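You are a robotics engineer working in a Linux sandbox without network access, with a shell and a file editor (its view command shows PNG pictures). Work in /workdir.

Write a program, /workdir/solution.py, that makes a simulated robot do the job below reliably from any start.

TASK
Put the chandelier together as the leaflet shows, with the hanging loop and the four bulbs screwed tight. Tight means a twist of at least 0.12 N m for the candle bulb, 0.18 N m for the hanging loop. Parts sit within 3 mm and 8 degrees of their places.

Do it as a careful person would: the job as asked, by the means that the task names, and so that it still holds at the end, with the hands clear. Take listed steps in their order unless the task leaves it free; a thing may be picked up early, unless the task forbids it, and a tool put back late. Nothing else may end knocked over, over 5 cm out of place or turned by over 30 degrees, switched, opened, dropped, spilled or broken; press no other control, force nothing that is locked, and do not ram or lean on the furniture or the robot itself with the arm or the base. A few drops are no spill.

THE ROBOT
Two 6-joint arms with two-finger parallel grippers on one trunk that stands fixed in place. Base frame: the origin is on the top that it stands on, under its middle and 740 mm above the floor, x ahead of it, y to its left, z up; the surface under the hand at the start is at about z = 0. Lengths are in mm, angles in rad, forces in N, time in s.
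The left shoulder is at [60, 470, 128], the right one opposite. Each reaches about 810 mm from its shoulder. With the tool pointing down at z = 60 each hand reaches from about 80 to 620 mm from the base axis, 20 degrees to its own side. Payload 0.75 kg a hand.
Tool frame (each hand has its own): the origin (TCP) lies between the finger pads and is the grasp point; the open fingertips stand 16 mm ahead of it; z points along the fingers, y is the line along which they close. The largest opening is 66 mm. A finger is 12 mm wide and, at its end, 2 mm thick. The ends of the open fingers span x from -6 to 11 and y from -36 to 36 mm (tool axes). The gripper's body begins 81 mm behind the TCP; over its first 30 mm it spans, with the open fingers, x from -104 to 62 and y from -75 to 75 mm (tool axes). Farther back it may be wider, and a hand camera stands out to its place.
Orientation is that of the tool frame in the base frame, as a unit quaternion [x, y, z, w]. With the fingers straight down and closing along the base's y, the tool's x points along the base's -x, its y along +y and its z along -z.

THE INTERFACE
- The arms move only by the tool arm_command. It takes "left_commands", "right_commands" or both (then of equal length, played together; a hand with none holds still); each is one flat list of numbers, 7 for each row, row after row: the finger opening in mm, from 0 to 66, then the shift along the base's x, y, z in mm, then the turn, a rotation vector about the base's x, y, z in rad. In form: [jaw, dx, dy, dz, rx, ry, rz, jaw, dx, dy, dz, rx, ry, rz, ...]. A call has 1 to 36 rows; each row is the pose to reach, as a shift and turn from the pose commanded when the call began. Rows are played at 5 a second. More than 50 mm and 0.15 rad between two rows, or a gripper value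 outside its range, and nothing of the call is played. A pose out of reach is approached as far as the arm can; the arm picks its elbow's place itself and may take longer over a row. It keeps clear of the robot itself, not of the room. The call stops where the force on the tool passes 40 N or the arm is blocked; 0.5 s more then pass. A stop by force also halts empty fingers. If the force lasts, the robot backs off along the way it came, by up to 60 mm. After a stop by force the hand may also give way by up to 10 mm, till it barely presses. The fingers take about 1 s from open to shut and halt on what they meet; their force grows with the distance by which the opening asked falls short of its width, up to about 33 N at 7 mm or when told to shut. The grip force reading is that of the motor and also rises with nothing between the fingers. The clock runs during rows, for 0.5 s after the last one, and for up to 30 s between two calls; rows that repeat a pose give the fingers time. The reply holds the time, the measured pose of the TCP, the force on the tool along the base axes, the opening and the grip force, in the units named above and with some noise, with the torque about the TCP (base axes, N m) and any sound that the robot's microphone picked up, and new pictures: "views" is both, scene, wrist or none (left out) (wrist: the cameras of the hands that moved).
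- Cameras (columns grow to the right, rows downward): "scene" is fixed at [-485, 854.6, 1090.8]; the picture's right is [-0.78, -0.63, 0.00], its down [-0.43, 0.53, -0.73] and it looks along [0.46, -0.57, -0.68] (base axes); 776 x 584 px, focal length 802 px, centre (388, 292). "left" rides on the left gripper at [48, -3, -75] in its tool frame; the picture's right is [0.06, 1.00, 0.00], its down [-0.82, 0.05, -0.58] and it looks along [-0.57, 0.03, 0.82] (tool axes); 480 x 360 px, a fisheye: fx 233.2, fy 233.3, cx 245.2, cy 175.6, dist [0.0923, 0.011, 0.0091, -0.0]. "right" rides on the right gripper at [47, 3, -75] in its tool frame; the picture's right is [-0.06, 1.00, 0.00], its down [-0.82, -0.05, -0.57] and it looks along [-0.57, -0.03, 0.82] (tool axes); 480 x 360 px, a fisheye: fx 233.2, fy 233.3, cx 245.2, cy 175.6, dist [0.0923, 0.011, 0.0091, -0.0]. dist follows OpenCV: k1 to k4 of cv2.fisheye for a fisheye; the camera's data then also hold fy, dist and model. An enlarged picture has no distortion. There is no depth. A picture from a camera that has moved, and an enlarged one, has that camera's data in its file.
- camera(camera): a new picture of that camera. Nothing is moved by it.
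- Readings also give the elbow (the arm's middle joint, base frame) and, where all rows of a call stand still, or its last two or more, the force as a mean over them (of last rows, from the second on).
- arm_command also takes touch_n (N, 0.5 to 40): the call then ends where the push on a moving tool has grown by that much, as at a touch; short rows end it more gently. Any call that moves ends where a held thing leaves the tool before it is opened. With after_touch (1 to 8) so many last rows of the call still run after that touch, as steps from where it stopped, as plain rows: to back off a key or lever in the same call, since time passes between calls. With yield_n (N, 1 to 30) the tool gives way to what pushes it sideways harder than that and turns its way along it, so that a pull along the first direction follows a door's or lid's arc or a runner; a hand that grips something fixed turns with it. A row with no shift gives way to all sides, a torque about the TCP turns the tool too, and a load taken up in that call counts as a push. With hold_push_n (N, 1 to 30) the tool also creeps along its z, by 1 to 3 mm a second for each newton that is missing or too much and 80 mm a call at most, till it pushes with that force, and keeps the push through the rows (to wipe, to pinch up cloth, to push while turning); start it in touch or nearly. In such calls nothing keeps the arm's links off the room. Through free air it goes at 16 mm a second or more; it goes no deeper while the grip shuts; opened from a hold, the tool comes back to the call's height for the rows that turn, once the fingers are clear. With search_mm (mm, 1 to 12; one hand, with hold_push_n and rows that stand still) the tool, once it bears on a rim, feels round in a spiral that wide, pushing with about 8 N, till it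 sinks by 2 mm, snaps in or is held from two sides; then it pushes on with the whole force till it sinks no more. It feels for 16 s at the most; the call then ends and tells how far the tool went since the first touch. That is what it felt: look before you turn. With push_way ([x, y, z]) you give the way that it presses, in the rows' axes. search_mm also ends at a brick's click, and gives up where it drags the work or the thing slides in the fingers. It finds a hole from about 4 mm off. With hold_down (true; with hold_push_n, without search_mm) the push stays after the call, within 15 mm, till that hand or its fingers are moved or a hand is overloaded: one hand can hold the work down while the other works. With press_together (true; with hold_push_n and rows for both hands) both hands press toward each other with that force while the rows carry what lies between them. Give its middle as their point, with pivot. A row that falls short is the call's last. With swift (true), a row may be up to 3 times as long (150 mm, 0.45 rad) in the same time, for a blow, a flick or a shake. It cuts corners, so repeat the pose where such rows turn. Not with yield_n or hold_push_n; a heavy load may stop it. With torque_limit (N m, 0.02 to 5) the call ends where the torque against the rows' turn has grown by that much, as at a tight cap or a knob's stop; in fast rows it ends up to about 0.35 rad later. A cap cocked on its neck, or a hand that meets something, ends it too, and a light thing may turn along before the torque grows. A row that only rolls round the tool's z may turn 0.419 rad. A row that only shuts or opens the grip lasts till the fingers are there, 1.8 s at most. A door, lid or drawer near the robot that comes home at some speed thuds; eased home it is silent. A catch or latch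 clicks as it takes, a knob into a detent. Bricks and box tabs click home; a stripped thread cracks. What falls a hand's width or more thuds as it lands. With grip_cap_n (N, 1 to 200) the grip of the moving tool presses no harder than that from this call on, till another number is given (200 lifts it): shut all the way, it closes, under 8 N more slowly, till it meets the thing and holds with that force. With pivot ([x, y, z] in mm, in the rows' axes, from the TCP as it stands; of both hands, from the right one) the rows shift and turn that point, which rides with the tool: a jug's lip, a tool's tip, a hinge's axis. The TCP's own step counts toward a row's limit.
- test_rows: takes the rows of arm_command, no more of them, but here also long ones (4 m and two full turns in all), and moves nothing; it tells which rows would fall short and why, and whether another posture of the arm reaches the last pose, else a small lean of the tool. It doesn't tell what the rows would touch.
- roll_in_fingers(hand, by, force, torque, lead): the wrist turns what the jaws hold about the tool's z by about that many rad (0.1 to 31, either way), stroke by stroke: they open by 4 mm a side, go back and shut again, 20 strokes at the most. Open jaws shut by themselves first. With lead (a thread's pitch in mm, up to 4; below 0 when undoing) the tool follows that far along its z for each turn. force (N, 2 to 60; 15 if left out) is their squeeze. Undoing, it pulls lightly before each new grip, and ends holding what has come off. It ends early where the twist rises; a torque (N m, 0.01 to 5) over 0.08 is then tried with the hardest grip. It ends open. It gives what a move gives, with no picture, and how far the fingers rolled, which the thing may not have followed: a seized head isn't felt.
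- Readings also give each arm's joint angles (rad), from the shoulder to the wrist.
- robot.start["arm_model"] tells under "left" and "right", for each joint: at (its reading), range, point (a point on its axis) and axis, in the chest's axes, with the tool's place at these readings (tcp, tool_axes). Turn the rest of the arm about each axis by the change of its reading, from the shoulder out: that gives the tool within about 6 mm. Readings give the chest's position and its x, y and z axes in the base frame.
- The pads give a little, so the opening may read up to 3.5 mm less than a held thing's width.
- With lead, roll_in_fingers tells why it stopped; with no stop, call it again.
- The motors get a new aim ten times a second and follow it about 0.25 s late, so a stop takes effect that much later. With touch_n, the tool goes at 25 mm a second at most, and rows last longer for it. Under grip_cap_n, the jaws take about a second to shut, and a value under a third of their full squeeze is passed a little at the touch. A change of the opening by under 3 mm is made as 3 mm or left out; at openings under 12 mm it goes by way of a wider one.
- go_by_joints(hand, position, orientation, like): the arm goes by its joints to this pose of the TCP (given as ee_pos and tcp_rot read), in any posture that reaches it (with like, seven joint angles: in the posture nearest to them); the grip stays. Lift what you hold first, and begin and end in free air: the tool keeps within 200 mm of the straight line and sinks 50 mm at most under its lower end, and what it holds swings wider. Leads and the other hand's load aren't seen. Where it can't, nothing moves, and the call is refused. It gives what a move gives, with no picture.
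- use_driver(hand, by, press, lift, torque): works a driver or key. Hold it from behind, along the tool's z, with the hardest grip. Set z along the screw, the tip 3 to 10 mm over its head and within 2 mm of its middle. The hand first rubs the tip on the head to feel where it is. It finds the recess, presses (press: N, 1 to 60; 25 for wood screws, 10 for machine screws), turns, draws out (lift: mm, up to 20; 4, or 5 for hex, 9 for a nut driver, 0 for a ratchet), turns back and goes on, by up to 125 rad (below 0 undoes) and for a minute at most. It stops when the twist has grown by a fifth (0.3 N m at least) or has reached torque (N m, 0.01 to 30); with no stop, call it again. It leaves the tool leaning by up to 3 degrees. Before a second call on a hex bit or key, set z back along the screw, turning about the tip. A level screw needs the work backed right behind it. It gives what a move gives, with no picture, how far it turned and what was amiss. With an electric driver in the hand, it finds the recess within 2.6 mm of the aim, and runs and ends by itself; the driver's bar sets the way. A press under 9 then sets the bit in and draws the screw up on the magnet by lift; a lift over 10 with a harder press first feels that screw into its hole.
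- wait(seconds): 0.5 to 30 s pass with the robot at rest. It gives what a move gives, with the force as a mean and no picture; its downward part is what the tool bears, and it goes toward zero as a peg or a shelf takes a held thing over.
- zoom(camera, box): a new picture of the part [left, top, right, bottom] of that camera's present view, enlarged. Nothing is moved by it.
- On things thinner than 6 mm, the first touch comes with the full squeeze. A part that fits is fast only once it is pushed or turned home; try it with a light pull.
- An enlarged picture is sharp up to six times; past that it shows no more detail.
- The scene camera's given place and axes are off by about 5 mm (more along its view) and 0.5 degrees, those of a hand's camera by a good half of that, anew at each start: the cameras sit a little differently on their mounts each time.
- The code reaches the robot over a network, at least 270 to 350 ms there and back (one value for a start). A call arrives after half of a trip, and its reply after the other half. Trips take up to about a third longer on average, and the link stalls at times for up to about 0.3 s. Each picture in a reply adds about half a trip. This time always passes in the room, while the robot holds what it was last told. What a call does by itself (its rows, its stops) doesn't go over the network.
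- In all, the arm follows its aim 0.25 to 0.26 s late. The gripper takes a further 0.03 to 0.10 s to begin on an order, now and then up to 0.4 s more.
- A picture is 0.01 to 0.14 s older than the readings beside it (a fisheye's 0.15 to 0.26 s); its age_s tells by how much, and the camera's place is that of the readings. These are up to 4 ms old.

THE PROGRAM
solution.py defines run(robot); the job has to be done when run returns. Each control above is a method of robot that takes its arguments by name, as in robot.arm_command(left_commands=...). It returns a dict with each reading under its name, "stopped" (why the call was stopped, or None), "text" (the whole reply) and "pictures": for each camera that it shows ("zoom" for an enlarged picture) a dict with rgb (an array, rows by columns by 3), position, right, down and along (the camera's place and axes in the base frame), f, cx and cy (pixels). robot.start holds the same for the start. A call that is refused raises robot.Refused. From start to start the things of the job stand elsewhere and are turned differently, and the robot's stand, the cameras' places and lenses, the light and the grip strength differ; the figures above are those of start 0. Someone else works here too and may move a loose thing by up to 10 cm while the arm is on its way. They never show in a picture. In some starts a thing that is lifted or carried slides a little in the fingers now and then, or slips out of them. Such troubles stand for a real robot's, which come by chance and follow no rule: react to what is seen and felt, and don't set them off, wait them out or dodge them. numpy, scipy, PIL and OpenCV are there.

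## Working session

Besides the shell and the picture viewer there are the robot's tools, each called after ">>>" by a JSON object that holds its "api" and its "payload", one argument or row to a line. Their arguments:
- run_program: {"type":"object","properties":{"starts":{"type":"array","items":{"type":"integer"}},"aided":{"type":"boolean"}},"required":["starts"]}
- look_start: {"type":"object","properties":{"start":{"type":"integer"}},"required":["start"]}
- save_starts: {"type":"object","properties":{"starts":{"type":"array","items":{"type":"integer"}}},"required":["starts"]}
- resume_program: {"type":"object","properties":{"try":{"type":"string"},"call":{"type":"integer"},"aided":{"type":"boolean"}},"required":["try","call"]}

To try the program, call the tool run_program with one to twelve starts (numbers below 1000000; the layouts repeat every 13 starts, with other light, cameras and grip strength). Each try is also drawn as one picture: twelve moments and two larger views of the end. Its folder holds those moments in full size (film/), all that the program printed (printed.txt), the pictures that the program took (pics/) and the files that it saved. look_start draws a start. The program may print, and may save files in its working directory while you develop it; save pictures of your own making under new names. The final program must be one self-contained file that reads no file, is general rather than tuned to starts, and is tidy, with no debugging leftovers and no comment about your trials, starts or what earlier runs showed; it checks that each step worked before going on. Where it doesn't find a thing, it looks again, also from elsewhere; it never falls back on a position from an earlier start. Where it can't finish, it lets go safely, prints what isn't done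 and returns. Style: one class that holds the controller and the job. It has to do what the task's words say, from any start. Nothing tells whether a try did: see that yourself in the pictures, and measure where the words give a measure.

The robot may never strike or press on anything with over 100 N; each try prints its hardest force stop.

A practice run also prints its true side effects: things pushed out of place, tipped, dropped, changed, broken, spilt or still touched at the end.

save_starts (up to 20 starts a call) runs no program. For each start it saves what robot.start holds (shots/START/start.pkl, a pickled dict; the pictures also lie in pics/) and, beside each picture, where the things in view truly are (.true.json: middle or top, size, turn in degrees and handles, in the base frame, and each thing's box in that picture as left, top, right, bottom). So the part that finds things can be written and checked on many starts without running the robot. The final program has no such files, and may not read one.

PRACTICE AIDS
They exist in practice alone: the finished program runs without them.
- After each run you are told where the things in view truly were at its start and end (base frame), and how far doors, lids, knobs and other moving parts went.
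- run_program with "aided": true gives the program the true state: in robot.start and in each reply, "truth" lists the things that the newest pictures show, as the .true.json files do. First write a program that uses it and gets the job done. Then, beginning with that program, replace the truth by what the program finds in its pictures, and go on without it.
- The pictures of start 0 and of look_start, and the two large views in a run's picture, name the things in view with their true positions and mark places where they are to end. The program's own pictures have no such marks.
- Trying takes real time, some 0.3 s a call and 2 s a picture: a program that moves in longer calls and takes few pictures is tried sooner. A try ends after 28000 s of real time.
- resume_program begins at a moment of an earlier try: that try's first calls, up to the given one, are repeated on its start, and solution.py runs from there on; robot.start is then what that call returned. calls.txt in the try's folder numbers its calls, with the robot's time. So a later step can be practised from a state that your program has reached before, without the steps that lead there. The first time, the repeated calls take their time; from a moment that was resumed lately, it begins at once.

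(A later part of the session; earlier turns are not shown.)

```bash
cd /workdir && sed -n 720,1090p core.py
```

```text
        wanted = [(entry.body, entry.origin, entry.change,
                   piece_edges(picture, entry.piece, entry.place, lambda p: self.hidden(picture, pieces, entry, p)))
                  for entry in pieces if entry.piece.material]
        if arm.load is None:
            tool, change = self.locate(arm)
            wanted += [(arm, tool[:3, 3], change, finger_edges(picture, tool, side, arm.opening)) for side in (-1, 1)]
        fits = []
        for body, origin, change, edges in wanted:
            if edges.outer.sum() >= 8:
                middle = edges.points.mean(0)
                link = carry(middle - origin) @ change - carry(middle - eye) @ camera_change
                doubt = np.sqrt(((edges.gains @ link[:3] @ spread @ link[:3].T) * edges.gains).sum(1).max())
                fit = measure(picture, edges, int(np.clip(3 * doubt + 1, 2, reach)))
                fit.body, fit.picture, fit.link, fit.edges = body, picture, link, edges
                fits.append(fit)
        return fits

    def weigh(self, fits, moved):
        """The step of the state that best agrees with the fits, leaving odd ones aside, and the
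        spread after it. 'moved' is how far the state has already gone for this picture."""
        step = np.zeros(len(moved))
        for tolerance in (600, 150, 40, 10):
            matrix, vector = np.zeros_like(self.spread), np.zeros(len(moved))
            for fit in fits:
                rest = fit.vector - fit.matrix @ fit.link @ step
                weight = 1.0
                if step.any():
                    weight = 1 / (1 + rest @ np.linalg.solve(fit.matrix + 1e-6 * np.eye(6), rest) / tolerance)
                matrix += weight * fit.link.T @ fit.matrix @ fit.link
                vector += weight * fit.link.T @ fit.vector
            spread = np.linalg.solve(np.eye(len(moved)) + self.spread @ matrix, self.spread)
            step = spread @ (vector + matrix @ moved) - moved
        return step, (spread + spread.T) / 2

    def match(self, pictures, guess=None, reach=24):
        """Corrects the state by pictures of one moment, and notes for each body how well it was seen.
        A guess (body, pose) tells where in the first picture the search is to begin."""
        moved, spread = np.zeros(len(self.spread)), self.spread
        if guess:
            (place, change), (camera, camera_change) = self.locate(guess[0]), self.locate(pictures[0].arm.camera)
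            matrix = np.diag([1, 1, 0.1, 100, 100, 2000])
            fit = Record(matrix=matrix, vector=matrix @ difference(guess[1], place),
                         link=change - carry(place[:3, 3] - camera[:3, 3]) @ camera_change)
            moved = self.weigh([fit], moved)[0]
            self.correct(moved)
        for turn_number in range(7):
            fits = [fit for picture in pictures for fit in
                    self.observe(picture, spread + self.spread * 0.1 ** turn_number, max(3, reach >> turn_number))]
            step, spread = self.weigh([fit for fit in fits if fit.share > 0.3], moved)
            self.correct(step)
            moved += step
            if turn_number and all(np.abs(fit.edges.gains @ fit.link[:3] @ step).max() < 0.5 for fit in fits):
                break
        self.spread = spread
        for picture in pictures:
            picture.pose = self.where(picture.arm.camera)
        for body in self.known():
            body.seen = overall([share_found([fit for fit in fits if fit.body is body and fit.picture is picture])
                                 for picture in pictures])
        return fits

    def ranked(self, pictures, piece, places, reach):
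        """A body's possible poses, first those at which the pictures show this piece of it best."""
        return sorted(places, key=lambda place: -sum(
            measure(picture, piece_edges(picture, piece, place @ piece.place), reach).share ** 2 for picture in pictures))

    def fit_ring(self, pictures, place, angles):
        """The loop's pose, turned by that one of these angles at which the pictures show its ring best."""
        return self.ranked(pictures, PIECES["loop"][1], [place @ pose(axes=turn(angle * UP)) for angle in angles], 4)[0]

    def snapshot(self):
        return self.spread.copy(), [arm.errors.copy() for arm in self.arms], [(body.pose, body.seen) for body in self.bodies]

    def restore(self, snapshot):
        self.spread = snapshot[0].copy()
        for arm, errors in zip(self.arms, snapshot[1]):
            arm.errors = errors.copy()
        for body, entry in zip(self.bodies, snapshot[2]):
            body.pose, body.seen = entry

    def match_load(self, pictures, part):
        """Matches pictures of a load. If it is not seen well it may have slid or tilted in the
        fingers, so the likeliest such poses are tried too."""
        before, held = self.snapshot(), part.pose
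        self.match(pictures)
        if part.seen > 0.7:
            return
        results = [(max(part.seen + 0.1, 0.35), self.snapshot())]
        tool, pivot = self.where(part.parent), pose(apply(held, GRIPS[part.kind].height * UP))
        places = [tool @ pivot @ pose(slide * UP, turn([0, tilt, 0])) @ inverse(pivot) @ held
                  for tilt in np.linspace(-0.5, 0.5, 11) for slide in (-4, 0, 4, 8)]
        for place in self.ranked(pictures, PIECES[part.kind][0], places, 14)[:3]:
            self.restore(before)
            self.assume(part, part.parent, inverse(tool) @ place, [2.5, 0.6, 2.5, 0.02, 0.06, 0.1 * (part.kind == "loop")])
            self.match(pictures)
            results.append((part.seen, self.snapshot()))
        self.restore(max(results, key=lambda entry: entry[0])[1])

    def look(self, arm):
        """Takes a picture and corrects the state by it."""
        picture = self.take_picture(arm)
        self.match([picture])
        return picture

    def look_closely(self, arms, target, bodies, radius=65):
        """Looks at a point with each of these hands. Tells whether all the bodies were seen."""
        pictures, loop = [self.take_picture(arm, target, radius) for arm in arms], self.loop
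        if loop.pose is not None and np.linalg.norm(self.where(loop)[:3, 3] - target) < 0.6 * radius:
            doubt = np.sqrt(self.spread[loop.slot, loop.slot][5, 5])
            if doubt > 0.06:
                place = self.fit_ring(pictures, self.where(loop), np.linspace(-4, 4, 25) * min(doubt, 0.4))
                loop.pose = inverse(self.where(loop.parent)) @ place
        if bodies[0] is arms[0].load:
            self.match_load(pictures, bodies[0])
        else:
            self.match(pictures)
        return all(body.seen > 0.3 for body in bodies)
    # ------------------------------------------------------------ Moving

    def readings_for(self, arm, tool, near):
        """What the joints will read when the tool truly has this pose."""
        errors = arm.errors[:6] + arm.errors[6:12]
        return solve(arm, pose(-arm.errors[12:]) @ tool, near + errors) - errors

    def stretch(self, arm, tool):
        """The way from the shoulder to the wrist when the tool has this pose."""
        wrist = apply(tool @ inverse(arm.home), arm.points[4])
        return wrist - arm.errors[12:] - arm.points[1]

    def posture(self, arm, tool):
        """The joint readings for a pose of the tool, or None if the arm cannot take it with ease."""
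        stretch = self.stretch(arm, tool)
        if np.linalg.norm(stretch) > REACH or np.linalg.norm(stretch[:2]) < 90:
            return None
        before = self.stretch(arm, arm.home)
        swing = np.arctan2(stretch[1], stretch[0]) - np.arctan2(before[1], before[0])
        joints = np.array([arm.at[0] + swing * arm.axes[0, 2], 0, 1.5, 0, 1.4, 0])
        reached, jacobian, _ = forward(arm, joints)
        joints[5] = difference(tool, reached)[3:] @ jacobian[3:, 5]
        joints = self.readings_for(arm, tool, joints)
        joints[5] = (joints[5] + np.pi) % (2 * np.pi) - np.pi
        free = (joints > arm.limits[:, 0] + 0.15).all() and (joints < arm.limits[:, 1] - 0.15).all()
        return joints if free and abs(joints[3]) < 1.3 and joints[4] > 0.35 else None

    def lag_terms(self, arm, joints):
        """How far each joint rests from its command is linear in the arm's 'lag': an offset of the
        commanded pose, a drift of each joint, and the sag of shoulder and elbow."""
        tool, jacobian, _ = forward(arm, joints)
        offset = np.linalg.solve(jacobian, block_diag(np.eye(3), tool[:3, :3]))
        return np.hstack([offset, np.eye(6), np.diag(jacobian[2] / 500)[:, 1:3]])

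    def command_for(self, arm, joints):
        return joints + self.lag_terms(arm, joints) @ arm.lag

    def learn_lag(self, arm, command):
        terms, noise = self.lag_terms(arm, arm.joints), np.diag(SCATTER ** 2)
        arm.lag_spread[6:12, 6:12] += 0.5 * noise
        gain = arm.lag_spread @ terms.T @ np.linalg.inv(terms @ arm.lag_spread @ terms.T + noise)
        arm.lag = arm.lag + gain @ (command - self.command_for(arm, arm.joints))
        arm.lag_spread -= gain @ terms @ arm.lag_spread

    def rows(self, arm, aims):
        return {arm.name + "_commands": [float(v) for aim in aims for v in (arm.order, *difference(aim, arm.aim))]}

    def allowed(self, arm, tools):
        """Whether the robot would take these poses one after the other without coming near itself."""
        joints = [self.posture(arm, tool) for tool in tools]
        if any(angles is None for angles in joints):
            return False
        aims = [forward(arm, self.command_for(arm, angles))[0] for angles in joints]
        return "short" not in self.robot.test_rows(**self.rows(arm, aims))["text"]

    def send(self, arm, aims, **options):
        """Plays a row for each commanded pose, and more where the step would be too long."""
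        steps = [step for start, goal in zip([arm.aim, *aims], aims) for step in line(start, goal, 45, 0.14)]
        for first in range(0, len(steps), 36):
            reply = self.read(self.robot.arm_command(**self.rows(arm, steps[first:first + 36]), **options))
            arm.aim = steps[first:first + 36][-1]
            if "out of reach" in reply["text"]:
                reply["stopped"] = "out of reach"
            if reply["stopped"]:
                arm.aim = forward(arm, self.command_for(arm, arm.joints))[0]
                arm.lag_spread[:6, :6] += np.diag(np.square([3] * 3 + [0.01] * 3))
                break
        for hand in self.arms:
            if hand.load is not None and hand.order == 0 and not self.holds(hand, hand.load.kind):
                raise Setback(f"the {hand.load.kind} has slipped out of the fingers")
        return reply

    def holds(self, arm, kind):
        """Whether the fingers have shut on something about as wide as a part of this kind."""
        return arm.order == 0 and -8 < arm.opening - GRIPS[kind].width < 2

    def drive(self, arm, tools, learn=True, **options):
        """Takes the tool through these poses. Each joint is commanded past its friction in the way
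        it goes, and at the end to the middle of that slack, where it stays put."""
        start = joints = anchor = arm.joints
        way, aims = np.zeros(6), []
        for tool in tools:
            joints = self.readings_for(arm, tool, joints)
            moving = np.abs(joints - anchor) > 0.001
            way, anchor = np.where(moving, np.sign(joints - anchor), way), np.where(moving, joints, anchor)
            command = self.command_for(arm, joints)
            aims.append(command + way * arm.slack)
        reply = self.send(arm, [forward(arm, aim)[0] for aim in [*aims, aims[-1], aims[-1], command]], **options)
        short = joints - arm.joints
        if learn and not reply["stopped"] and np.abs(short).max() < 0.06:
            self.learn_lag(arm, command)
            if np.abs(joints - start).max() < 0.08:
                arm.slack = np.clip(arm.slack + 0.2 * way * short, 0.4 * SLACK, 2 * SLACK)
        return reply

    def slide(self, arm, goal, step=12):
        """Moves the tool along a straight line."""
        self.move(arm, line(self.where(arm), goal, step))

    def press(self, arm, goal, step, **options):
        """Moves the tool along a straight line on which it may meet something."""
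        return self.drive(arm, line(self.where(arm), goal, step), learn=False, **options)

    def tip(self, arm):
        """The point that has to be placed exactly, in the tool's axes: the foot of the load, or the TCP."""
        return np.zeros(3) if arm.load is None else arm.load.pose[:3, 3]

    def fine_line(self, arm, way):
        """Poses that shift the tip a short way by the shoulder and the wrist alone. The waist and
        the elbow, whose friction would throw it aside, stay put."""
        tool, change = self.locate(arm)
        joints = change[:, arm.slot][:, [1, 3, 4]]
        angles = np.linalg.solve((carry(tool[:3, :3] @ self.tip(arm)) @ joints)[:3], way)
        return line(tool, nudged(tool, joints @ angles), 1.5)

    def settle(self, arm, goal, tolerance):
        """Brings the tool to rest at a pose, with its tip within the tolerance sideways."""
        for _ in range(7):
            tool = self.where(arm)
            way, tilt = apply(goal, self.tip(arm)) - apply(tool, self.tip(arm)), np.linalg.norm(difference(goal, tool)[3:])
            way[2] *= abs(way[2]) > 1.8
            if np.linalg.norm(way) < tolerance and tilt < 0.035:
                break
            self.move(arm, self.fine_line(arm, way) if np.linalg.norm(way) < 4 and tilt < 0.025 else line(tool, goal, 12))

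    def sink(self, arm, point, enough):
        """Lowers the tip toward a point, till it is less than 'enough' above it. Where friction
        keeps it short, a little more is asked for."""
        for extra in (0, 2.5, 5):
            way = point - apply(self.where(arm), self.tip(arm))
            if way[2] > -enough:
                break
            self.drive(arm, self.fine_line(arm, way - extra * UP), learn=False)

    def set_fingers(self, arm, opening, force=None, rows=6):
        arm.order = opening
        return self.send(arm, [arm.aim] * rows, **({"grip_cap_n": force} if force else {}))

    def obstacles(self, without=()):
        """Upright cylinders (x, y, radius, bottom, top) around all that stands on the table."""
        cylinders = list(self.fixtures)
        for body in self.known():
            if not any(body is other or body.parent is other for other in without):
                whole = self.where(body)
                for piece in PIECES[body.kind]:
                    rims = apply(whole @ piece.place, piece.rims)
                    middle = rims.mean(0)
                    radius = np.linalg.norm((rims - middle)[:, :2], axis=1).max()
                    cylinders.append((*middle[:2], radius, -50, rims[:, 2].max()))
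                if body is self.frame:
                    cylinders += [(*apply(whole, share * post[:3, 3])[:2], 10, -50, SHOULDER)
                                  for post in POSTS for share in (0.4, 0.6, 0.8)]
        return np.array(cylinders)

    def balls(self, tool, opening, load=None):
        """Balls (x, y, z, radius) that fill a hand at this pose, and its load."""
        fingers = FINGER_BALLS + [0, opening / 2, 0, 0]
        balls = np.vstack([fingers, fingers * [1, -1, 1, 1], HAND_BALLS])
        if load is not None:
            rims = np.vstack([apply(load.pose @ piece.place, piece.rims) for piece in PIECES[load.kind]])
            balls = np.vstack([balls, np.column_stack([rims, np.zeros(len(rims))])])
        return np.column_stack([apply(tool, balls[:, :3]), balls[:, 3]])

    def limbs(self, arm):
        """Cylinders around an arm's hand and forearm."""
        points = forward(arm, arm.joints)[2]
        forearm = np.column_stack([np.linspace(points[2], points[4], 6), np.full(6, 35)])
        x, y, z, radius = np.vstack([self.balls(self.where(arm), arm.opening, arm.load), forearm]).T
        return np.column_stack([x, y, radius, z - radius, z + radius])

    def room(self, points, cylinders):
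        """How far each point is from the nearest cylinder, or from the leaflet."""
        aside = np.linalg.norm(points[:, None, :2] - cylinders[:, :2], axis=-1) - cylinders[:, 2]
        over = np.maximum(points[:, 2:] - cylinders[:, 4], cylinders[:, 3] - points[:, 2:])
        room = (np.hypot(np.maximum(aside, 0), np.maximum(over, 0)) + np.minimum(np.maximum(aside, over), 0)).min(1)
        return np.minimum(room, self.off_leaflet(points))

    def off_leaflet(self, points):
        """How far each point is from the leaflet."""
        if self.leaflet is None:
            return np.full(len(points), np.inf)
        along, aside, off = apply(inverse(self.leaflet @ pose(axes=turn([0, -LEAFLET.slope, 0]))), points).T
        beyond = np.maximum([-along, along - LEAFLET.length, np.abs(aside) - LEAFLET.width / 2, off], 0)
        return np.linalg.norm(beyond, axis=0)

    def gaps(self, tool, opening, cylinders, load=None):
        """How far each ball of the hand, and of its load, is from the nearest obstacle."""
        balls = self.balls(tool, opening, load)
        return self.room(balls[:, :3], cylinders) - balls[:, 3]

    def route(self, arm, goal, joints, height):
        """Poses that rise to a height, as far as the arm reaches, cross over and sink to the goal."""
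        start = self.where(arm)
        span = np.linalg.norm((goal - start)[:2, 3])
        count = int(max(span / 24, np.abs(joints - arm.joints).max() / 0.085)) + 3
        shares = (1 - np.cos(np.linspace(0, np.pi, count + 1))) / 2
        level = []
        for share in shares:
            between = arm.joints + share * (joints - arm.joints) + arm.errors[:6] + arm.errors[6:12]
            tool = pose(start[:3, 3] + share * (goal - start)[:3, 3], forward(arm, between)[0][:3, :3])
            stretch = self.stretch(arm, tool)
            room = np.sqrt(max((REACH + 10) ** 2 - stretch[:2] @ stretch[:2], 0)) - stretch[2]
            level.append(raised(tool, np.clip(height - tool[2, 3], 0, max(room, 0))))
        return line(start, level[0], 20)[:-1], level, line(level[-1], goal, 16)

    def travel(self, arm, goal, first=True, lowest=90):
        """Goes to a pose by the lowest route that keeps well clear of everything. If this arm
        comes first, the other one makes way for it, unless it holds the frame."""
        joints, other, routes = self.posture(arm, goal), self.other(arm), []
        if joints is None:
            raise Setback(f"the {arm.name} arm cannot reach {goal[:3, 3].round()}")
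        first = first and (other.order > 0 or other.load is not None)
        cylinders = self.obstacles([arm]) if first else np.vstack([self.obstacles([arm, other]), self.limbs(other)])
        for height in range(lowest, 340, 30):
            up, across, down = self.route(arm, goal, joints, height)
            gap = min(self.gaps(tool, arm.opening, cylinders, arm.load).min() for tool in across)
            routes.append((min(round(gap), 35), -height, up + across + down))
            if gap >= 35:
                break
        route = max(routes, key=lambda entry: entry[:2])[2]
        balls, limbs = np.vstack([self.balls(tool, OPEN) for tool in route]), self.limbs(other)
        apart = np.linalg.norm(balls[:, None, :2] - limbs[:, :2], axis=-1) - limbs[:, 2] - balls[:, 3:]
        crossed = (self.where(other) - goal)[1, 3] * arm.points[1, 1] > 0
        if first and (crossed or apart.min() < 30):
            self.park(other)
        self.move(arm, route)

    def move(self, arm, tools):
        """Drives through free air. An arm that runs into its limits goes back the way it came."""
        passed, stopped = [self.where(arm), *tools], self.drive(arm, tools)["stopped"]
        if stopped == "out of reach":
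            last = np.argmin([np.linalg.norm((tool - self.where(arm))[:3, 3]) for tool in passed])
            self.drive(arm, passed[last::-1], learn=False)
        if stopped:
            raise Setback(f"the {arm.name} arm was stopped: {stopped}")

    def park(self, arm, lowest=90):
        goal = pose((260, np.sign(arm.points[1, 1]) * 430, 240), hand_axes(0, 0))
        if np.linalg.norm((self.where(arm) - goal)[:3, 3]) > 20:
            self.travel(arm, goal, False, lowest)

    def azimuth(self, arm, point):
        return np.arctan2(*(point - arm.points[1])[1::-1])

    def view_pose(self, arm, target, distance, swing, lean, ahead=0.4):
        """A pose of the tool from which its camera sees the target at this angle ahead of the fingers."""
        axes = hand_axes(self.azimuth(arm, target) + swing, lean)
        return pose(target - axes @ (arm.mount[:3, 3] + distance * turn([0, -ahead, 0])[:, 2]), axes)

    # ------------------------------------------------------------ Finding things

    def views(self, arm, entries):
        """Takes the hand to each of these views (target, distance, swing, lean) that it can reach."""
        for target, distance, swing, lean in entries:
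```

```bash
cd /workdir && sed -n 1090,1420p core.py
```

```text
        for target, distance, swing, lean in entries:
            tool = self.view_pose(arm, target, distance, swing * np.sign(arm.points[1, 1]), lean)
            if self.posture(arm, tool) is not None and self.gaps(tool, OPEN, self.obstacles([arm])).min() > 20:
                self.travel(arm, tool, lowest=90 if self.leaflet is not None else 180)
                yield tool

    def find_frame_from(self, arm):
        """Finds the frame, wherever it stands, and sees it from three sides. This also measures
        the errors of the arm. Gives the pictures that showed it."""
        pictures = []
        for distance, swing, lean in FRAME_VIEWS:
            middle = np.array([190.0, 0, 0]) if self.frame.pose is None else self.frame.pose[:3, 3]
            for _ in self.views(arm, [(middle + 60 * UP, distance, swing, lean)]):
                picture = self.take_picture(arm)
                score, place = find_frame(picture)
                if score > 0.22:
                    if self.frame.pose is None:
                        self.assume(self.frame, None, place, [40, 40, 0.3, 0.002, 0.002, 0.2])
                    quarters = round(difference(self.frame.pose, place)[5] / (np.pi / 2))
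                    self.match([picture], (self.frame, place @ pose(axes=turn(quarters * np.pi / 2 * UP))))
                    pictures += [picture] * bool(self.frame.seen > 0.5)
            if len(pictures) == 3:
                break
        if len(pictures) < 2:
            raise Setback(f"the {arm.name} camera does not find the frame")
        return pictures

    def scan(self, arm, turned_by=0.0):
        """Pictures of an arm's half of the table."""
        side = np.sign(arm.points[1, 1])
        entries = [(np.array([x, side * y, 10.0]), 330, swing + turned_by, lean) for x, y, swing, lean in TABLE_VIEWS]
        return [self.look(arm) for _ in self.views(arm, entries)]

    def survey(self):
        """Finds the frame, the leaflet and the parts."""
        pictures = []
        for arm in self.arms:
            self.park(arm, 290)
        for arm in self.arms:
            pictures += self.find_frame_from(arm) + self.scan(arm)
            self.park(arm, 180)
        for picture in pictures:
            arm = picture.arm
            tool = pose(arm.errors[12:]) @ forward(arm, picture.joints + arm.errors[:6])[0]
            picture.pose, picture.mount = tool @ arm.camera.pose, arm.camera.pose
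        score, place = find_leaflet(pictures)
        self.leaflet = place if score > 0.3 else None
        self.spot(pictures)
        self.search(pictures=pictures)
        self.fixtures += [(*part.pose[:2, 3], 34, -50, 20) for part in self.loose("bulb")]

    def loose(self, kind=None):
        """The parts that are known to be on the table."""
        return [part for part in self.parts if part.pose is not None and part.parent is None and kind in (None, part.kind)]

    def missing(self):
        return [part for part in self.parts if part.pose is None]

    def spot(self, pictures):
        """Gives the missing parts the free places where the pictures show such a part best."""
        for part in self.missing():
            piece, stance = PIECES[part.kind][0], pose(IN_RACK * UP * (part.kind == "bulb"))
            middle = apply(stance, piece.middle)
            for picture in pictures:
                if part.kind not in picture.maps:
                    picture.maps[part.kind] = on_table(picture, presence(picture, piece, stance), middle[2])
            scores = fused([picture.maps[part.kind] for picture in pictures])
            places, scores = TABLE[scores > 0.23], scores[scores > 0.23]
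            free = self.room(places + middle, self.obstacles()) > GRIPS[part.kind].width / 2 - 5
            if free.any():
                place = pose(places[free][scores[free].argmax()]) @ stance
                if part.kind == "loop":
                    cell = tuple(((place[:2, 3] - TABLE[0, 0, :2]) // CELL).astype(int))
                    showing = [picture for picture in pictures if np.isfinite(picture.maps["loop"][cell])]
                    place = self.fit_ring(showing, place, HEADINGS[:18])
                self.assume(part, None, place, [4, 4, 0.2, 0.002, 0.002, 0.15 * (part.kind == "loop")])

    def search(self, near=None, pictures=(), swings=(0.5, -0.5)):
        """Looks for the missing parts, first around a place and then all over the table."""
        pictures = list(pictures)
        arms = self.arms if near is None else sorted(self.arms, key=lambda arm: np.linalg.norm(arm.points[1] - near))
        if near is not None:
            entries = [(near * [1, 1, 0], 300, swing, lean) for swing, lean in ((-0.9, -0.2), (0, -0.1), (0.9, -0.2))]
            pictures += [self.look(arms[0]) for _ in self.views(arms[0], entries)]
            self.spot(pictures)
        for turned_by in swings:
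            for arm in arms:
                if self.missing():
                    pictures += self.scan(arm, turned_by)
                    self.spot(pictures)

    # ------------------------------------------------------------ Planning

    def over(self, seat, height):
        """The point at this height on a seat's axis."""
        return apply(self.where(seat.parent) @ seat.place, height * UP)

    def around(self, point, without=()):
        """The obstacles other than those that stand at this point."""
        cylinders = self.obstacles(without)
        return cylinders[np.linalg.norm(cylinders[:, :2] - point[:2], axis=1) > 8]

    def grip_pose(self, kind, position, heading, lean):
        """The tool's pose when it grips a part of this kind that stands at this position."""
        axes, grip = hand_axes(heading, lean), GRIPS[kind]
        return pose(position + grip.height * UP - axes @ grip.point, axes)

    def crowding(self, arm, tool, opening, cylinders, margin=0):
        """How poor a pose is, by its nearness to things and to the limits of the arm."""
        stretch = self.stretch(arm, tool)
        swing = abs(np.angle(-complex(*tool[:2, 0]) / complex(*stretch[:2])))
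        if np.linalg.norm(stretch) > REACH - 2 or swing > 2.75:
            return np.inf
        gaps = self.gaps(tool, opening, cylinders) - margin
        return (np.inf if gaps.min() < 0 else np.exp(-gaps / 7).sum() + 0.02 * swing ** 2
                + np.exp((np.linalg.norm(stretch) - REACH) / 15) + np.exp((150 - np.linalg.norm(stretch[:2])) / 25))

    def stances(self, arm, kind, position, lean, rise, opening, cylinders, headings=HEADINGS, slant=False):
        """The ways to grip a part at this position and 'rise' higher up, as (cost, heading), best first."""
        found = []
        for heading in headings:
            tool = self.grip_pose(kind, position, heading, lean)
            cost = self.crowding(arm, drawn_back(tool, rise) if slant else raised(tool, rise), opening, cylinders)
            found.append((cost + self.crowding(arm, tool, opening, cylinders) if cost < np.inf else cost, heading))
        return sorted(entry for entry in found if entry[0] < np.inf)

    def grips(self, arm, part, lean):
        """The ways to pick a part up, those like an earlier attempt last. The fingers have to pass
        on either side of the loop's ring."""
        place, headings, grip = self.where(part), HEADINGS, GRIPS[part.kind]
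        if part.kind == "loop":
            headings = np.arctan2(place[1, 0], place[0, 0]) + np.linspace(-0.5, 0.5, 9) + np.c_[[0, np.pi]]
        ways = self.stances(arm, part.kind, place[:3, 3], lean, self.hover(part.kind), min(grip.width + 16, OPEN),
                            self.obstacles([part]), np.ravel(headings), lean < 0)
        return sorted((cost + sum(3 * np.exp(-3 * np.linalg.norm(hand_axes(heading, lean) - axes)) for axes in part.tried),
                       heading) for cost, heading in ways)

    def approach(self, plan, height):
        """The tool's pose at this height above its grip on the part. A hand that leans backward,
        to keep off the arm's own foot, comes in along its fingers."""
        tool = self.grip_pose(plan.part.kind, self.where(plan.part)[:3, 3], plan.heading, plan.lean)
        return drawn_back(tool, height) if plan.lean < 0 else raised(tool, height)

    def hover(self, kind):
        """How far above its grip the hand waits for a look at a part."""
        return max(apply(piece.place, piece.rims)[:, 2].max() for piece in PIECES[kind]) - GRIPS[kind].height + 35

    def deliveries(self, arm, seat, lean):
        """The ways to bring a part down onto a seat."""
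        grip = GRIPS[seat.kind]
        position = self.over(seat, seat.rest + grip.drop)
        return self.stances(arm, seat.kind, position, lean, seat.entry + 20 - seat.rest - grip.drop,
                            min(grip.width + 8, OPEN), self.around(position, [arm]))

    def plan(self, parts, seat):
        """The best way to take one of these parts to a seat, or None."""
        plans = []
        for arm in self.arms:
            for lean in LEANS:
                for delivery, _ in self.deliveries(arm, seat, lean)[:1]:
                    plans += [Record(cost=cost + delivery + (1.5 if lean > 0 else 4) * lean ** 2, arm=arm, part=part,
                                     lean=lean, heading=heading)
                              for part in parts for cost, heading in self.grips(arm, part, lean)[:5]]
        for plan in sorted(plans, key=lambda entry: entry.cost)[:40]:
            inward = pose(-3 * unit((self.where(plan.part)[:3, 3] - plan.arm.points[1]) * [1, 1, 0]))
            heights = np.linspace(self.hover(plan.part.kind), -3, 8)
            if self.allowed(plan.arm, [inward @ self.approach(plan, height) for height in heights]):
                return plan
        return None

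    def free_spots(self, part):
        """Seats on the bare table, the roomiest and nearest first. For a bulb, the empty holes of the rack."""
        if part.kind == "bulb":
            taken = np.reshape([bulb.pose[:3, 3] for bulb in self.loose("bulb")], (-1, 3))
            return [Record(kind="bulb", parent=None, place=pose(hole), entry=20.0, rest=IN_RACK)
                    for hole in self.holes[::-1] if (np.linalg.norm(taken - hole, axis=1) > 30).all()]
        spots = np.mgrid[20:400:20, -400:401:20, 0:1].reshape(3, -1).T.astype(float)
        feet = np.min([np.linalg.norm((spots - arm.points[1])[:, :2], axis=1) for arm in self.arms], axis=0)
        room = np.minimum(self.room(spots, self.obstacles([part])), feet - 150)
        order = np.argsort(0.03 * np.linalg.norm(spots - self.where(part)[:3, 3], axis=1) - np.minimum(room, 70))
        return [Record(kind=part.kind, parent=None, place=pose(spots[k]), entry=0.0, rest=0.0)
                for k in order if room[k] > 40][:60:12]

    def glare(self, kind, eye, target):
        """The cost of a view in which a white bulb would be lost against the white leaflet."""
        backdrop = target + np.arange(20, 400, 10)[:, None] * unit(target - eye)
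        return 2 * np.exp(-self.off_leaflet(backdrop).min() / 25) * (kind == "bulb")

    def watch(self, arm, target):
        """Takes a hand to where its camera sees what the other hand does at this point, if possible
        across the view of that hand's own camera. Tells whether there is such a place."""
        limbs, here, options = self.limbs(self.other(arm)), self.where(arm), []
        kind, facing = self.other(arm).load.kind, self.heading(self.other(arm), 0)
        cylinders = np.vstack([self.obstacles(self.arms), limbs + [0, 0, 0, -200, 200]])
        screens = np.vstack([self.around(target, self.arms), limbs])
        for distance, swing, lean in SIDE_VIEWS:
            tool = self.view_pose(arm, target, distance, swing, lean, 1.1 - lean)
            cost = self.crowding(arm, tool, OPEN, cylinders, 25)
            if cost < np.inf:
                sight = target + np.linspace(60 / distance, 1, 24)[:, None] * ((tool @ arm.mount)[:3, 3] - target)
                cost += np.exp((15 - self.room(sight, screens).min()) / 10) + distance / 300
                cost += 1.2 * alignment(self.azimuth(arm, target) + swing, facing) + self.glare(kind, sight[-1], target)
                options.append((cost + np.linalg.norm((tool - here)[:3, 3]) / 1500, tool))
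        for _, tool in sorted(options, key=lambda entry: entry[0])[:12]:
            if self.allowed(arm, [tool]):
                arm.order = OPEN
                self.travel(arm, tool, False)
                return True
        return False

    # ------------------------------------------------------------ Handling

    def pick(self, plan):
        """Picks a part up from the table, or from a seat on which it sits badly."""
        arm, part, grip = plan.arm, plan.part, GRIPS[plan.part.kind]
        rise, slant = self.hover(part.kind), plan.lean < 0 and part.parent is None
        part.tried.append(hand_axes(plan.heading, plan.lean))
        arm.order = OPEN
        self.travel(arm, self.approach(plan, rise))
        self.doubt(part, [3, 3, 0, 0, 0, 0.1 * (part.kind == "loop")])
        self.look(arm)
        self.look_at(part, arm)
        arm.order = min(grip.width + 16, OPEN)
        self.settle(arm, self.approach(plan, rise - 12), 2)
        self.slide(arm, self.approach(plan, 6), 8)
        self.settle(arm, self.approach(plan, 0), 1.5)
        self.doubt(part, [1, 1, 0, 0, 0, 0])
        self.look_at(part, arm)
        self.settle(arm, self.approach(plan, 0), 0.8)
        self.set_fingers(arm, 0, grip.force, 8)
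        self.take_hold(arm, part)
        tool = raised(self.where(arm), 4)
        self.move(arm, [tool, *line(tool, drawn_back(tool, rise - 12) if slant else raised(tool, 20), 6)])

    def look_at(self, part, arm):
        """A close look at a part that is to be gripped. If it is not there, it counts as missing."""
        if not self.look_closely([arm], apply(self.where(part), GRIPS[part.kind].height * UP), [part], 75):
            self.lose(part)
            raise Setback(f"the {part.kind} is not where it was expected")

    def unseat(self, part):
        for seat in self.seats:
            if seat.part is part:
                seat.part, seat.done = None, False

    def lose(self, part):
        self.unseat(part)
        part.last = self.where(part)
        part.pose, part.parent, part.tried = None, None, []

    def take_hold(self, arm, part):
        """The fingers have centred the part between them."""
        if not self.holds(arm, part.kind):
            raise Setback(f"the fingers did not shut on the {part.kind}")
        if part.kind == "bulb":
            self.holes.append(self.where(part)[:3, 3] * [1, 1, 0])
        self.unseat(part)
        held = inverse(self.where(arm)) @ self.where(part)
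        axis, centre = held[:3, 2], apply(held, GRIPS[part.kind].height * UP)
        axes = turn(np.cross(axis, unit(axis * [1, 0, 1]))) @ held[:3, :3]
        held = pose(centre * [1, 0, 1] - GRIPS[part.kind].height * axes[:, 2], axes)
        self.assume(part, arm, held, [1.5, 0.6, 1.5, 0.015, 0.04, 0.03 * (part.kind == "loop")])
        arm.load, part.puts = part, 0

    def lean(self, arm):
        """How far the hand leans when its load is upright."""
        return np.arctan2(-arm.load.pose[0, 2], -arm.load.pose[2, 2])

    def carry_pose(self, arm, position, heading):
        """The tool's pose that holds its load upright at this position."""
        axes = hand_axes(heading, self.lean(arm))
        axes = turn(np.cross(axes @ arm.load.pose[:3, 2], UP)) @ axes
        return pose(position - axes @ arm.load.pose[:3, 3], axes)

    def enter(self, arm, seat, goal, eyes):
        """Brings the load onto its rod or post, or into its socket. goal(height) is the tool's pose for it."""
        part, lean, depth = arm.load, self.lean(arm), min(seat.entry - seat.rest + 1, 8)
        for attempt in range(6):
            self.doubt(part, [2, 0.2, 2, 0.005, 0.08, 0.03 * (part.kind == "loop")])
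            self.doubt(self.frame, [1, 1, 0, 0, 0, 0.01])
            if not self.look_closely(eyes, self.over(seat, seat.entry + 15), [part, seat.parent or part]):
                raise Setback(f"the {part.kind} or its seat is not where it was expected")
            if abs(self.lean(arm) - lean) > 0.15:
                raise Setback(f"the {part.kind} has turned in the fingers")
            self.settle(arm, goal(seat.entry + 6), 1.0)
            self.look_closely(eyes, self.over(seat, seat.entry + 10), [part])
            aside = pose(turn(2.1 * attempt * UP)[0] * (attempt > 1))
            self.settle(arm, aside @ goal(seat.entry + 6), 0.6)
            self.sink(arm, apply(aside, self.over(seat, seat.entry - depth)), depth - 4)
            self.doubt(part, [1, 0.1, 1.5, 0.005, 0.06, 0])
            self.doubt(self.frame, [0.7, 0.7, 0, 0, 0, 0.007])
            seen = self.look_closely(eyes, self.over(seat, seat.entry + 5), [part])
            place = inverse(self.where(seat.parent) @ seat.place) @ self.where(part)
            (x, y, z), tilt = place[:3, 3], np.linalg.norm(place[:2, 2])
            if seen and np.hypot(x, y) < 2.5 and z + 10 * max(tilt - 0.05, 0) < seat.entry - 2.5:
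                return
            self.press(arm, raised(self.where(arm), max(seat.entry + 15 - z, 10)), 5)
        raise Setback(f"the {part.kind} does not go onto its seat")

    def lower(self, arm, seat, goal):
        """Lowers the load to where it is let go. The joints' friction can feel like a first touch."""
        height = seat.rest + GRIPS[seat.kind].drop
        for force in (18, 22, 26):
            self.press(arm, goal(height), 5, touch_n=force)
            if self.where(arm.load)[2, 3] < self.over(seat, height + 8)[2]:
                return self.sink(arm, self.over(seat, height), 2)
        self.press(arm, goal(seat.entry + 20), 5)
        raise Setback(f"the {seat.kind} sticks on its way down")

    def put(self, arm, seat):
        """Sets the load down on a seat and makes sure that it sits there. Each new try comes from another side."""
        part, top, ways = arm.load, self.over(seat, seat.entry + 10), []
        for cost, heading in self.deliveries(arm, seat, self.lean(arm)):
            eye = (self.carry_pose(arm, top, heading) @ arm.mount)[:3, 3]
            cost += 0.4 * alignment(heading, self.azimuth(self.other(arm), top)) + self.glare(part.kind, eye, top) / 2
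            ways.append((cost, heading))
        part.puts += 1
        if not ways:
            raise Setback(f"the {part.kind} cannot be brought to its seat as it is held")
        eyes, heading = [arm], sorted(ways)[min(3 * (part.puts - 1), len(ways) // 2)][1]

        def goal(height):
            return self.carry_pose(arm, self.over(seat, height), heading)

        self.travel(arm, goal(seat.entry + 20))
        if seat.entry > seat.rest:
            eyes += [self.other(arm)] * self.watch(self.other(arm), top)
            self.enter(arm, seat, goal, eyes)
        self.lower(arm, seat, goal)
        self.set_fingers(arm, min(GRIPS[part.kind].width + 6, OPEN))
        arm.load = None
```

```bash
cd /workdir && sed -n 1420,1730p core.py
```

```text
        arm.load = None
        self.leave(part, self.where(part), seat)
        self.slide(arm, raised(self.where(arm), max(seat.entry - seat.rest, self.hover(part.kind) - 20) + 20), 10)
        if not (self.look_closely(eyes, self.over(seat, seat.rest + 25), [part]) and self.sits(seat)):
            raise Setback(f"the {part.kind} does not sit as it should")

    def leave(self, part, start, seat):
        """A part is taken to have dropped from this pose onto a seat."""
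        start = inverse(self.where(seat.parent)) @ start
        place = pose(apply(seat.place, seat.rest * UP), turn(np.arctan2(start[1, 0], start[0, 0]) * UP))
        self.assume(part, seat.parent, place, [1, 1, 2, 0.02, 0.02, 0.05 * (part.kind == "loop")])
        self.doubt(self.frame, [1, 1, 0, 0, 0, 0.01])
        seat.part, part.tried = part, []

    def sits(self, seat):
        """Whether the part on a seat is within 3 mm and 8 degrees of its place. One that is still to
        be screwed down, or that stands on the table, only has to be there."""
        if seat.parent is None or seat.kind in THREADS and not seat.done:
            return True
        place = inverse(seat.place) @ seat.part.pose
        height = THREADS[seat.kind].home if seat.kind in THREADS else seat.rest
        return np.linalg.norm(place[:3, 3] - height * UP) < 3 and place[2, 2] > np.cos(np.radians(8))

    # ------------------------------------------------------------ Screwing

    def steady_frame(self, arm):
        """Grips a post, clear of where the other hand turns above the rod."""
        options = []
        for post in POSTS:
            foot = (self.frame.pose @ post)[:3, 3]
            for lean in (0.4, -0.2, -0.4):
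                for cost, heading in self.stances(arm, "post", foot, lean, 50, 44, self.around(foot)):
                    balls = apply(inverse(self.frame.pose) @ self.grip_pose("post", foot, heading, lean), HAND_BALLS[:, :3])
                    gaps = np.hypot(np.maximum(np.hypot(*balls.T[:2]) - 110, 0), np.maximum(235 - balls[:, 2], 0))
                    options.append((cost + np.exp((25 + HAND_BALLS[:, 3] - gaps) / 10).sum(), post, heading, lean))
        if not options:
            raise Setback("no post of the frame can be held")
        _, post, heading, lean = min(options, key=lambda entry: entry[0])

        def goal(height):
            return raised(self.grip_pose("post", (self.frame.pose @ post)[:3, 3], heading, lean), height)

        arm.order = 44
        self.travel(arm, goal(55))
        if not self.look_closely([arm], goal(0)[:3, 3], [self.frame]):
            raise Setback("the frame is not where it was expected")
        self.settle(arm, goal(45), 2)
        self.slide(arm, goal(0), 8)
        self.settle(arm, goal(0), 0.8)
        self.set_fingers(arm, 0, GRIPS["post"].force, 8)
        if not self.holds(arm, "post"):
            raise Setback("the fingers did not shut on the post")

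    def withdraw(self, arm, opening):
        """Opens the fingers and lifts them clear of what they stood around."""
        self.set_fingers(arm, opening)
        self.slide(arm, raised(self.where(arm), 65), 10)

    def stroke_arc(self, arm, seat):
        """The headings at which a stroke begins and ends. The fingers have to stand on either side of the loop's ring."""
        end = self.azimuth(arm, self.over(seat, 0)) - STROKE / 2
        if seat.kind == "loop":
            ring = self.where(seat.part)[:2, 0]
            return end + STROKE - (end + STROKE - np.arctan2(ring[1], ring[0])) % np.pi, end
        return end + STROKE, end

    def screwing_arm(self, seat):
        """The arm that can best turn the part on this seat."""
        position, costs = self.over(seat, seat.rest), []
        for arm in self.arms:
            headings = self.azimuth(arm, position) + np.linspace(-STROKE / 2, STROKE / 2, 9)
            ways = self.stances(arm, seat.kind, position, 0, self.hover(seat.kind), SCREW_OPENING,
                                self.around(position), headings)
            costs.append(sum(cost for cost, _ in ways) if len(ways) == len(headings) else np.inf)
        if min(costs) == np.inf:
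            raise Setback(f"no arm can turn the {seat.kind}")
        return self.arms[np.argmin(costs)]

    def screw_pose(self, seat, heading, rise=0.0):
        return self.grip_pose(seat.kind, self.over(seat, seat.part.pose[2, 3] + rise), heading, 0)

    def heading(self, arm, near):
        """The heading of a hand, within half a turn of the given one."""
        return near + np.angle(-complex(*self.where(arm)[:2, 0]) / np.exp(1j * near))

    def regrip(self, arm, seat):
        """Turns the open fingers back around the part on a seat, and shuts them on it."""
        part, (start, end) = seat.part, self.stroke_arc(arm, seat)
        headings = np.arange(start, self.heading(arm, end + STROKE / 2), -0.135)[::-1]
        if len(headings) > 1:
            self.move(arm, [self.screw_pose(seat, heading) for heading in headings])
        self.doubt(self.frame, [0.7, 0.7, 0, 0, 0, 0.01])
        self.look_closely([arm], self.over(seat, part.pose[2, 3] + 20), [part])
        if part.kind == "loop":
            start += np.angle(np.exp(2j * (self.stroke_arc(arm, seat)[0] - start))) / 2
        self.settle(arm, self.screw_pose(seat, start), 0.8)
        self.set_fingers(arm, 0, GRIPS[part.kind].force, 7)
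        if not self.holds(arm, part.kind):
            raise Setback(f"the fingers did not shut on the {part.kind}")
        return start, end

    def wind(self, arm):
        """Turns the wrist on by a small step and gives the twist that it then reads."""
        return self.send(arm, [arm.aim @ pose(axes=turn(0.03 * UP))] * 2)[arm.name + "_moment"][2]

    def tighten(self, arm, twist, friction):
        """Winds on till the part has borne this twist beyond the wrist's own friction, or three times
        most of it while the fingers or the frame gave way. Tells whether it has."""
        borne = []
        while len(borne) < 9:
            borne.append(self.wind(arm) - friction)
            if borne[-1] > twist or sum(value > 0.75 * twist for value in borne) == 3:
                return True
        return False

    def stroke(self, arm, seat, home, friction):
        """Turns the part on a seat as far as the wrist goes, while easing the seat back toward its
        home. Tells whether the part is then tight."""
        part, thread, (start, end) = seat.part, THREADS[seat.kind], self.regrip(arm, seat)
        back = home - self.over(seat, 0)
        back *= 2 / max(np.linalg.norm(back), 2)
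        angles = np.linspace(0, start - end, int((start - end) / 0.125) + 2)[1:]
        reply = self.drive(arm, [pose(back * angle / angles[-1])
                                 @ self.screw_pose(seat, start - angle, -1 - thread.pitch * angle / (2 * np.pi))
                                 for angle in angles], learn=False, torque_limit=thread.stop)
        tight = "torque" in (reply["stopped"] or "") and self.tighten(arm, thread.twist, friction)
        angle = start - self.heading(arm, end + STROKE / 2)
        self.set_fingers(arm, SCREW_OPENING, rows=4)
        part.pose = raised(part.pose, -thread.pitch * angle / (2 * np.pi)) @ pose(axes=turn(-angle * UP))
        self.doubt(part, [0.2, 0.2, 0.4, 0.01, 0.01, 0.15 * (part.kind == "loop")])
        return tight

    def screw(self, seat):
        """Screws the part on a seat down till it is tight. The frame is held against the loop's twist."""
        thread, arm, rise = THREADS[seat.kind], self.screwing_arm(seat), self.hover(seat.kind)
        other, start, home = self.other(arm), self.stroke_arc(arm, seat)[0], self.over(seat, 0)
        if seat.kind == "loop":
            self.steady_frame(other)
        elif np.linalg.norm(self.limbs(other)[:, :2] - home[:2], axis=1).min() < 180:
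            self.park(other)
        arm.order = SCREW_OPENING
        self.travel(arm, self.screw_pose(seat, start, rise))
        if not self.look_closely([arm], self.over(seat, seat.rest + 20), [seat.part]):
            raise Setback(f"the {seat.kind} is no longer on its seat")
        friction = np.mean([self.wind(arm) for _ in range(4)][1:])
        self.settle(arm, self.screw_pose(seat, start, rise - 12), 2)
        self.slide(arm, self.screw_pose(seat, start), 8)
        strokes = round(2 * (seat.rest - thread.home) / thread.pitch) + 8
        if not any(self.stroke(arm, seat, home, friction) for _ in range(strokes)):
            raise Setback(f"the {seat.kind} does not become tight")
        self.withdraw(arm, SCREW_OPENING)
        if seat.kind == "loop":
            self.withdraw(other, 44)
        if seat.part.pose[2, 3] > thread.home + 3.5:
            raise Setback(f"the {seat.kind} has stopped short on its thread")

    # ------------------------------------------------------------ The job

    def fetch(self, seat):
        """Puts a part on this seat. If no arm can take one there, then one of them, or a part that
        stands in the way, is only moved to a better place."""
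        for arm in self.arms:
            if arm.load is not None:
                if arm.load.kind == seat.kind and arm.load.puts < 3:
                    return self.put(arm, seat)
                self.set_down(arm)
        if seat.part is None and not self.loose(seat.kind):
            self.search(swings=(0, 0.9, -0.9))
        parts = self.loose(seat.kind) if seat.part is None else [seat.part]
        if not parts:
            raise DeadEnd(f"no {seat.kind} is to be found")
        crowd = sorted(self.loose(), key=lambda part: np.linalg.norm((part.pose - self.where(parts[0]))[:2, 3]))[:4]
        for choice, target in [(parts, seat)] + [([part], spot) for part in crowd for spot in self.free_spots(part)]:
            plan = self.plan(choice, target)
            if plan is not None:
                self.pick(plan)
                return self.put(plan.arm, target)
        raise Setback(f"no {seat.kind} can be taken to its seat")

    def complete(self, seat):
        """Does one step of the leaflet. After the last one it looks the result over."""
        if seat.part is None or not self.sits(seat):
            self.fetch(seat)
        if seat.part is not None and seat.kind in THREADS:
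            self.screw(seat)
        seat.done = seat.part is not None
        if not self.to_do():
            self.inspect()

    def to_do(self):
        return [seat for seat in self.seats if not seat.done]

    def inspect(self, least=0.5):
        """Looks the frame over with the empty hands. A part whose step is not done counts as missing
        if less than this share of it is seen. A screwed one that is not home has to be screwed on."""
        seats = [seat for seat in self.seats[::-1] if seat.part is not None]
        bodies, shares = [self.frame] + [seat.part for seat in seats], []
        self.doubt(self.frame, [3, 3, 0, 0, 0, 0.03])
        self.doubt(self.loop, [0, 0, 0, 0, 0, 0.4 * (self.loop.parent is self.frame)])
        for arm in self.arms:
            if arm.load is None:
                self.park(self.other(arm))
                middle, arm.order = self.frame.pose[:3, 3] + 70 * UP, OPEN
                for _ in self.views(arm, [(middle, *view) for view in FRAME_VIEWS[:3]]):
                    self.look_closely([arm], middle, bodies, 170)
                    shares.append([body.seen for body in bodies])
        seen = overall(shares or [[0]])
        if seen[0] < 0.4 or np.mean(seen > 0.3) < 0.5:
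            self.doubt(self.frame, [40, 40, 0, 0, 0, 0.2])
            self.find_frame_from(next(arm for arm in self.arms if arm.load is None))
            raise Setback("the frame has been moved")
        for seat, share in zip(seats, seen[1:]):
            covered = any(upper.part is not None and upper.place is seat.place and upper.rest > seat.rest for upper in seats)
            if share < (0.2 if seat.done else least) and not covered:
                self.lose(seat.part)
            elif seat.kind in THREADS:
                seat.done &= self.sits(seat)

    def set_down(self, arm):
        """Puts the load back on the table or in its rack, so that it can be gripped anew. One that
        cannot be stood upright is laid down as it is held."""
        part, spots = arm.load, self.free_spots(arm.load)
        for spot in spots:
            if part.puts < 6 and self.deliveries(arm, spot, self.lean(arm)):
                return self.put(arm, spot)
        for spot in spots:
            tool = pose(self.over(spot, 100), hand_axes(self.azimuth(arm, self.over(spot, 0)), 0))
            if self.allowed(arm, [tool]):
                self.travel(arm, tool)
                self.press(arm, raised(tool, -self.balls(tool, arm.opening, part)[:, 2].min()), 5, touch_n=18)
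                self.set_fingers(arm, OPEN)
                self.lose(part)
                arm.load = None
                return self.slide(arm, tool)
        raise Setback(f"there is no place to set the {part.kind} down")

    def free_hands(self):
        """Notes what has slipped away, lets go of the frame and its parts, and lifts the empty hands clear."""
        self.read(self.robot.wait(seconds=0.5))
        for arm in self.arms:
            if arm.load is not None and not self.holds(arm, arm.load.kind):
                self.lose(arm.load)
                arm.load = None
        for arm in self.arms:
            tool = self.where(arm)
            if arm.load is None and arm.order == 0:
                self.set_fingers(arm, min(arm.opening + 6, OPEN))
            if arm.load is None and tool[2, 3] < 180:
                at_frame = self.frame.pose is not None and np.linalg.norm((tool - self.frame.pose)[:2, 3]) < 140
                self.press(arm, raised(tool, 50) if at_frame else drawn_back(tool, 40), 8)

    def recover(self):
        """After a setback, frees the hands and finds out anew where things are. A part that was
        lost above its seat and is nowhere on the table may have dropped onto that seat."""
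        self.free_hands()
        self.inspect()
        for part in self.parts:
            if part.pose is None and part.last is not None:
                self.search(part.last[:3, 3])
                last, part.last = part.last, None
                for seat in self.to_do():
                    if (part.pose is None and seat.part is None and seat.kind == part.kind
                            and np.linalg.norm((self.over(seat, 0) - last[:3, 3])[:2]) < 15):
                        self.leave(part, last, seat)
                        self.inspect(0.3)

    def retire(self, arm):
        """Empties a hand and takes it out of the way."""
        self.free_hands()
        if arm.load is not None:
            self.set_down(arm)
        self.park(arm)

    def attempt(self, action, *arguments, times=1):
        """Tries an action up to so many times, and tells whether it worked."""
        for _ in range(times):
            try:
                action(*arguments)
                return True
            except (Setback, self.robot.Refused) as setback:
                print(f"Setback: {setback}.")
        return False

    def work(self):
        """Does the steps in their order."""
        if not self.attempt(self.survey, times=3):
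            raise DeadEnd("the frame is not to be found")
        while self.to_do():
            seat = self.to_do()[0]
            seat.attempts += 1
            if seat.attempts > 10 or not (self.attempt(self.complete, seat) or self.attempt(self.recover, times=4)):
                raise DeadEnd(f"the step for the {seat.kind} keeps failing")

    def assemble(self):
        """Does the job and leaves the hands clear."""
        try:
            self.work()
        except DeadEnd as reason:
            print(f"Giving up: {reason}.")
        for arm in self.arms:
            self.attempt(self.retire, arm, times=8)
        left = [seat.kind for seat in self.to_do()]
        print("Not done: " + ", ".join(left) + "." if left else "The chandelier is put together.")


def run(robot):
    Assembler(robot).assemble()
```

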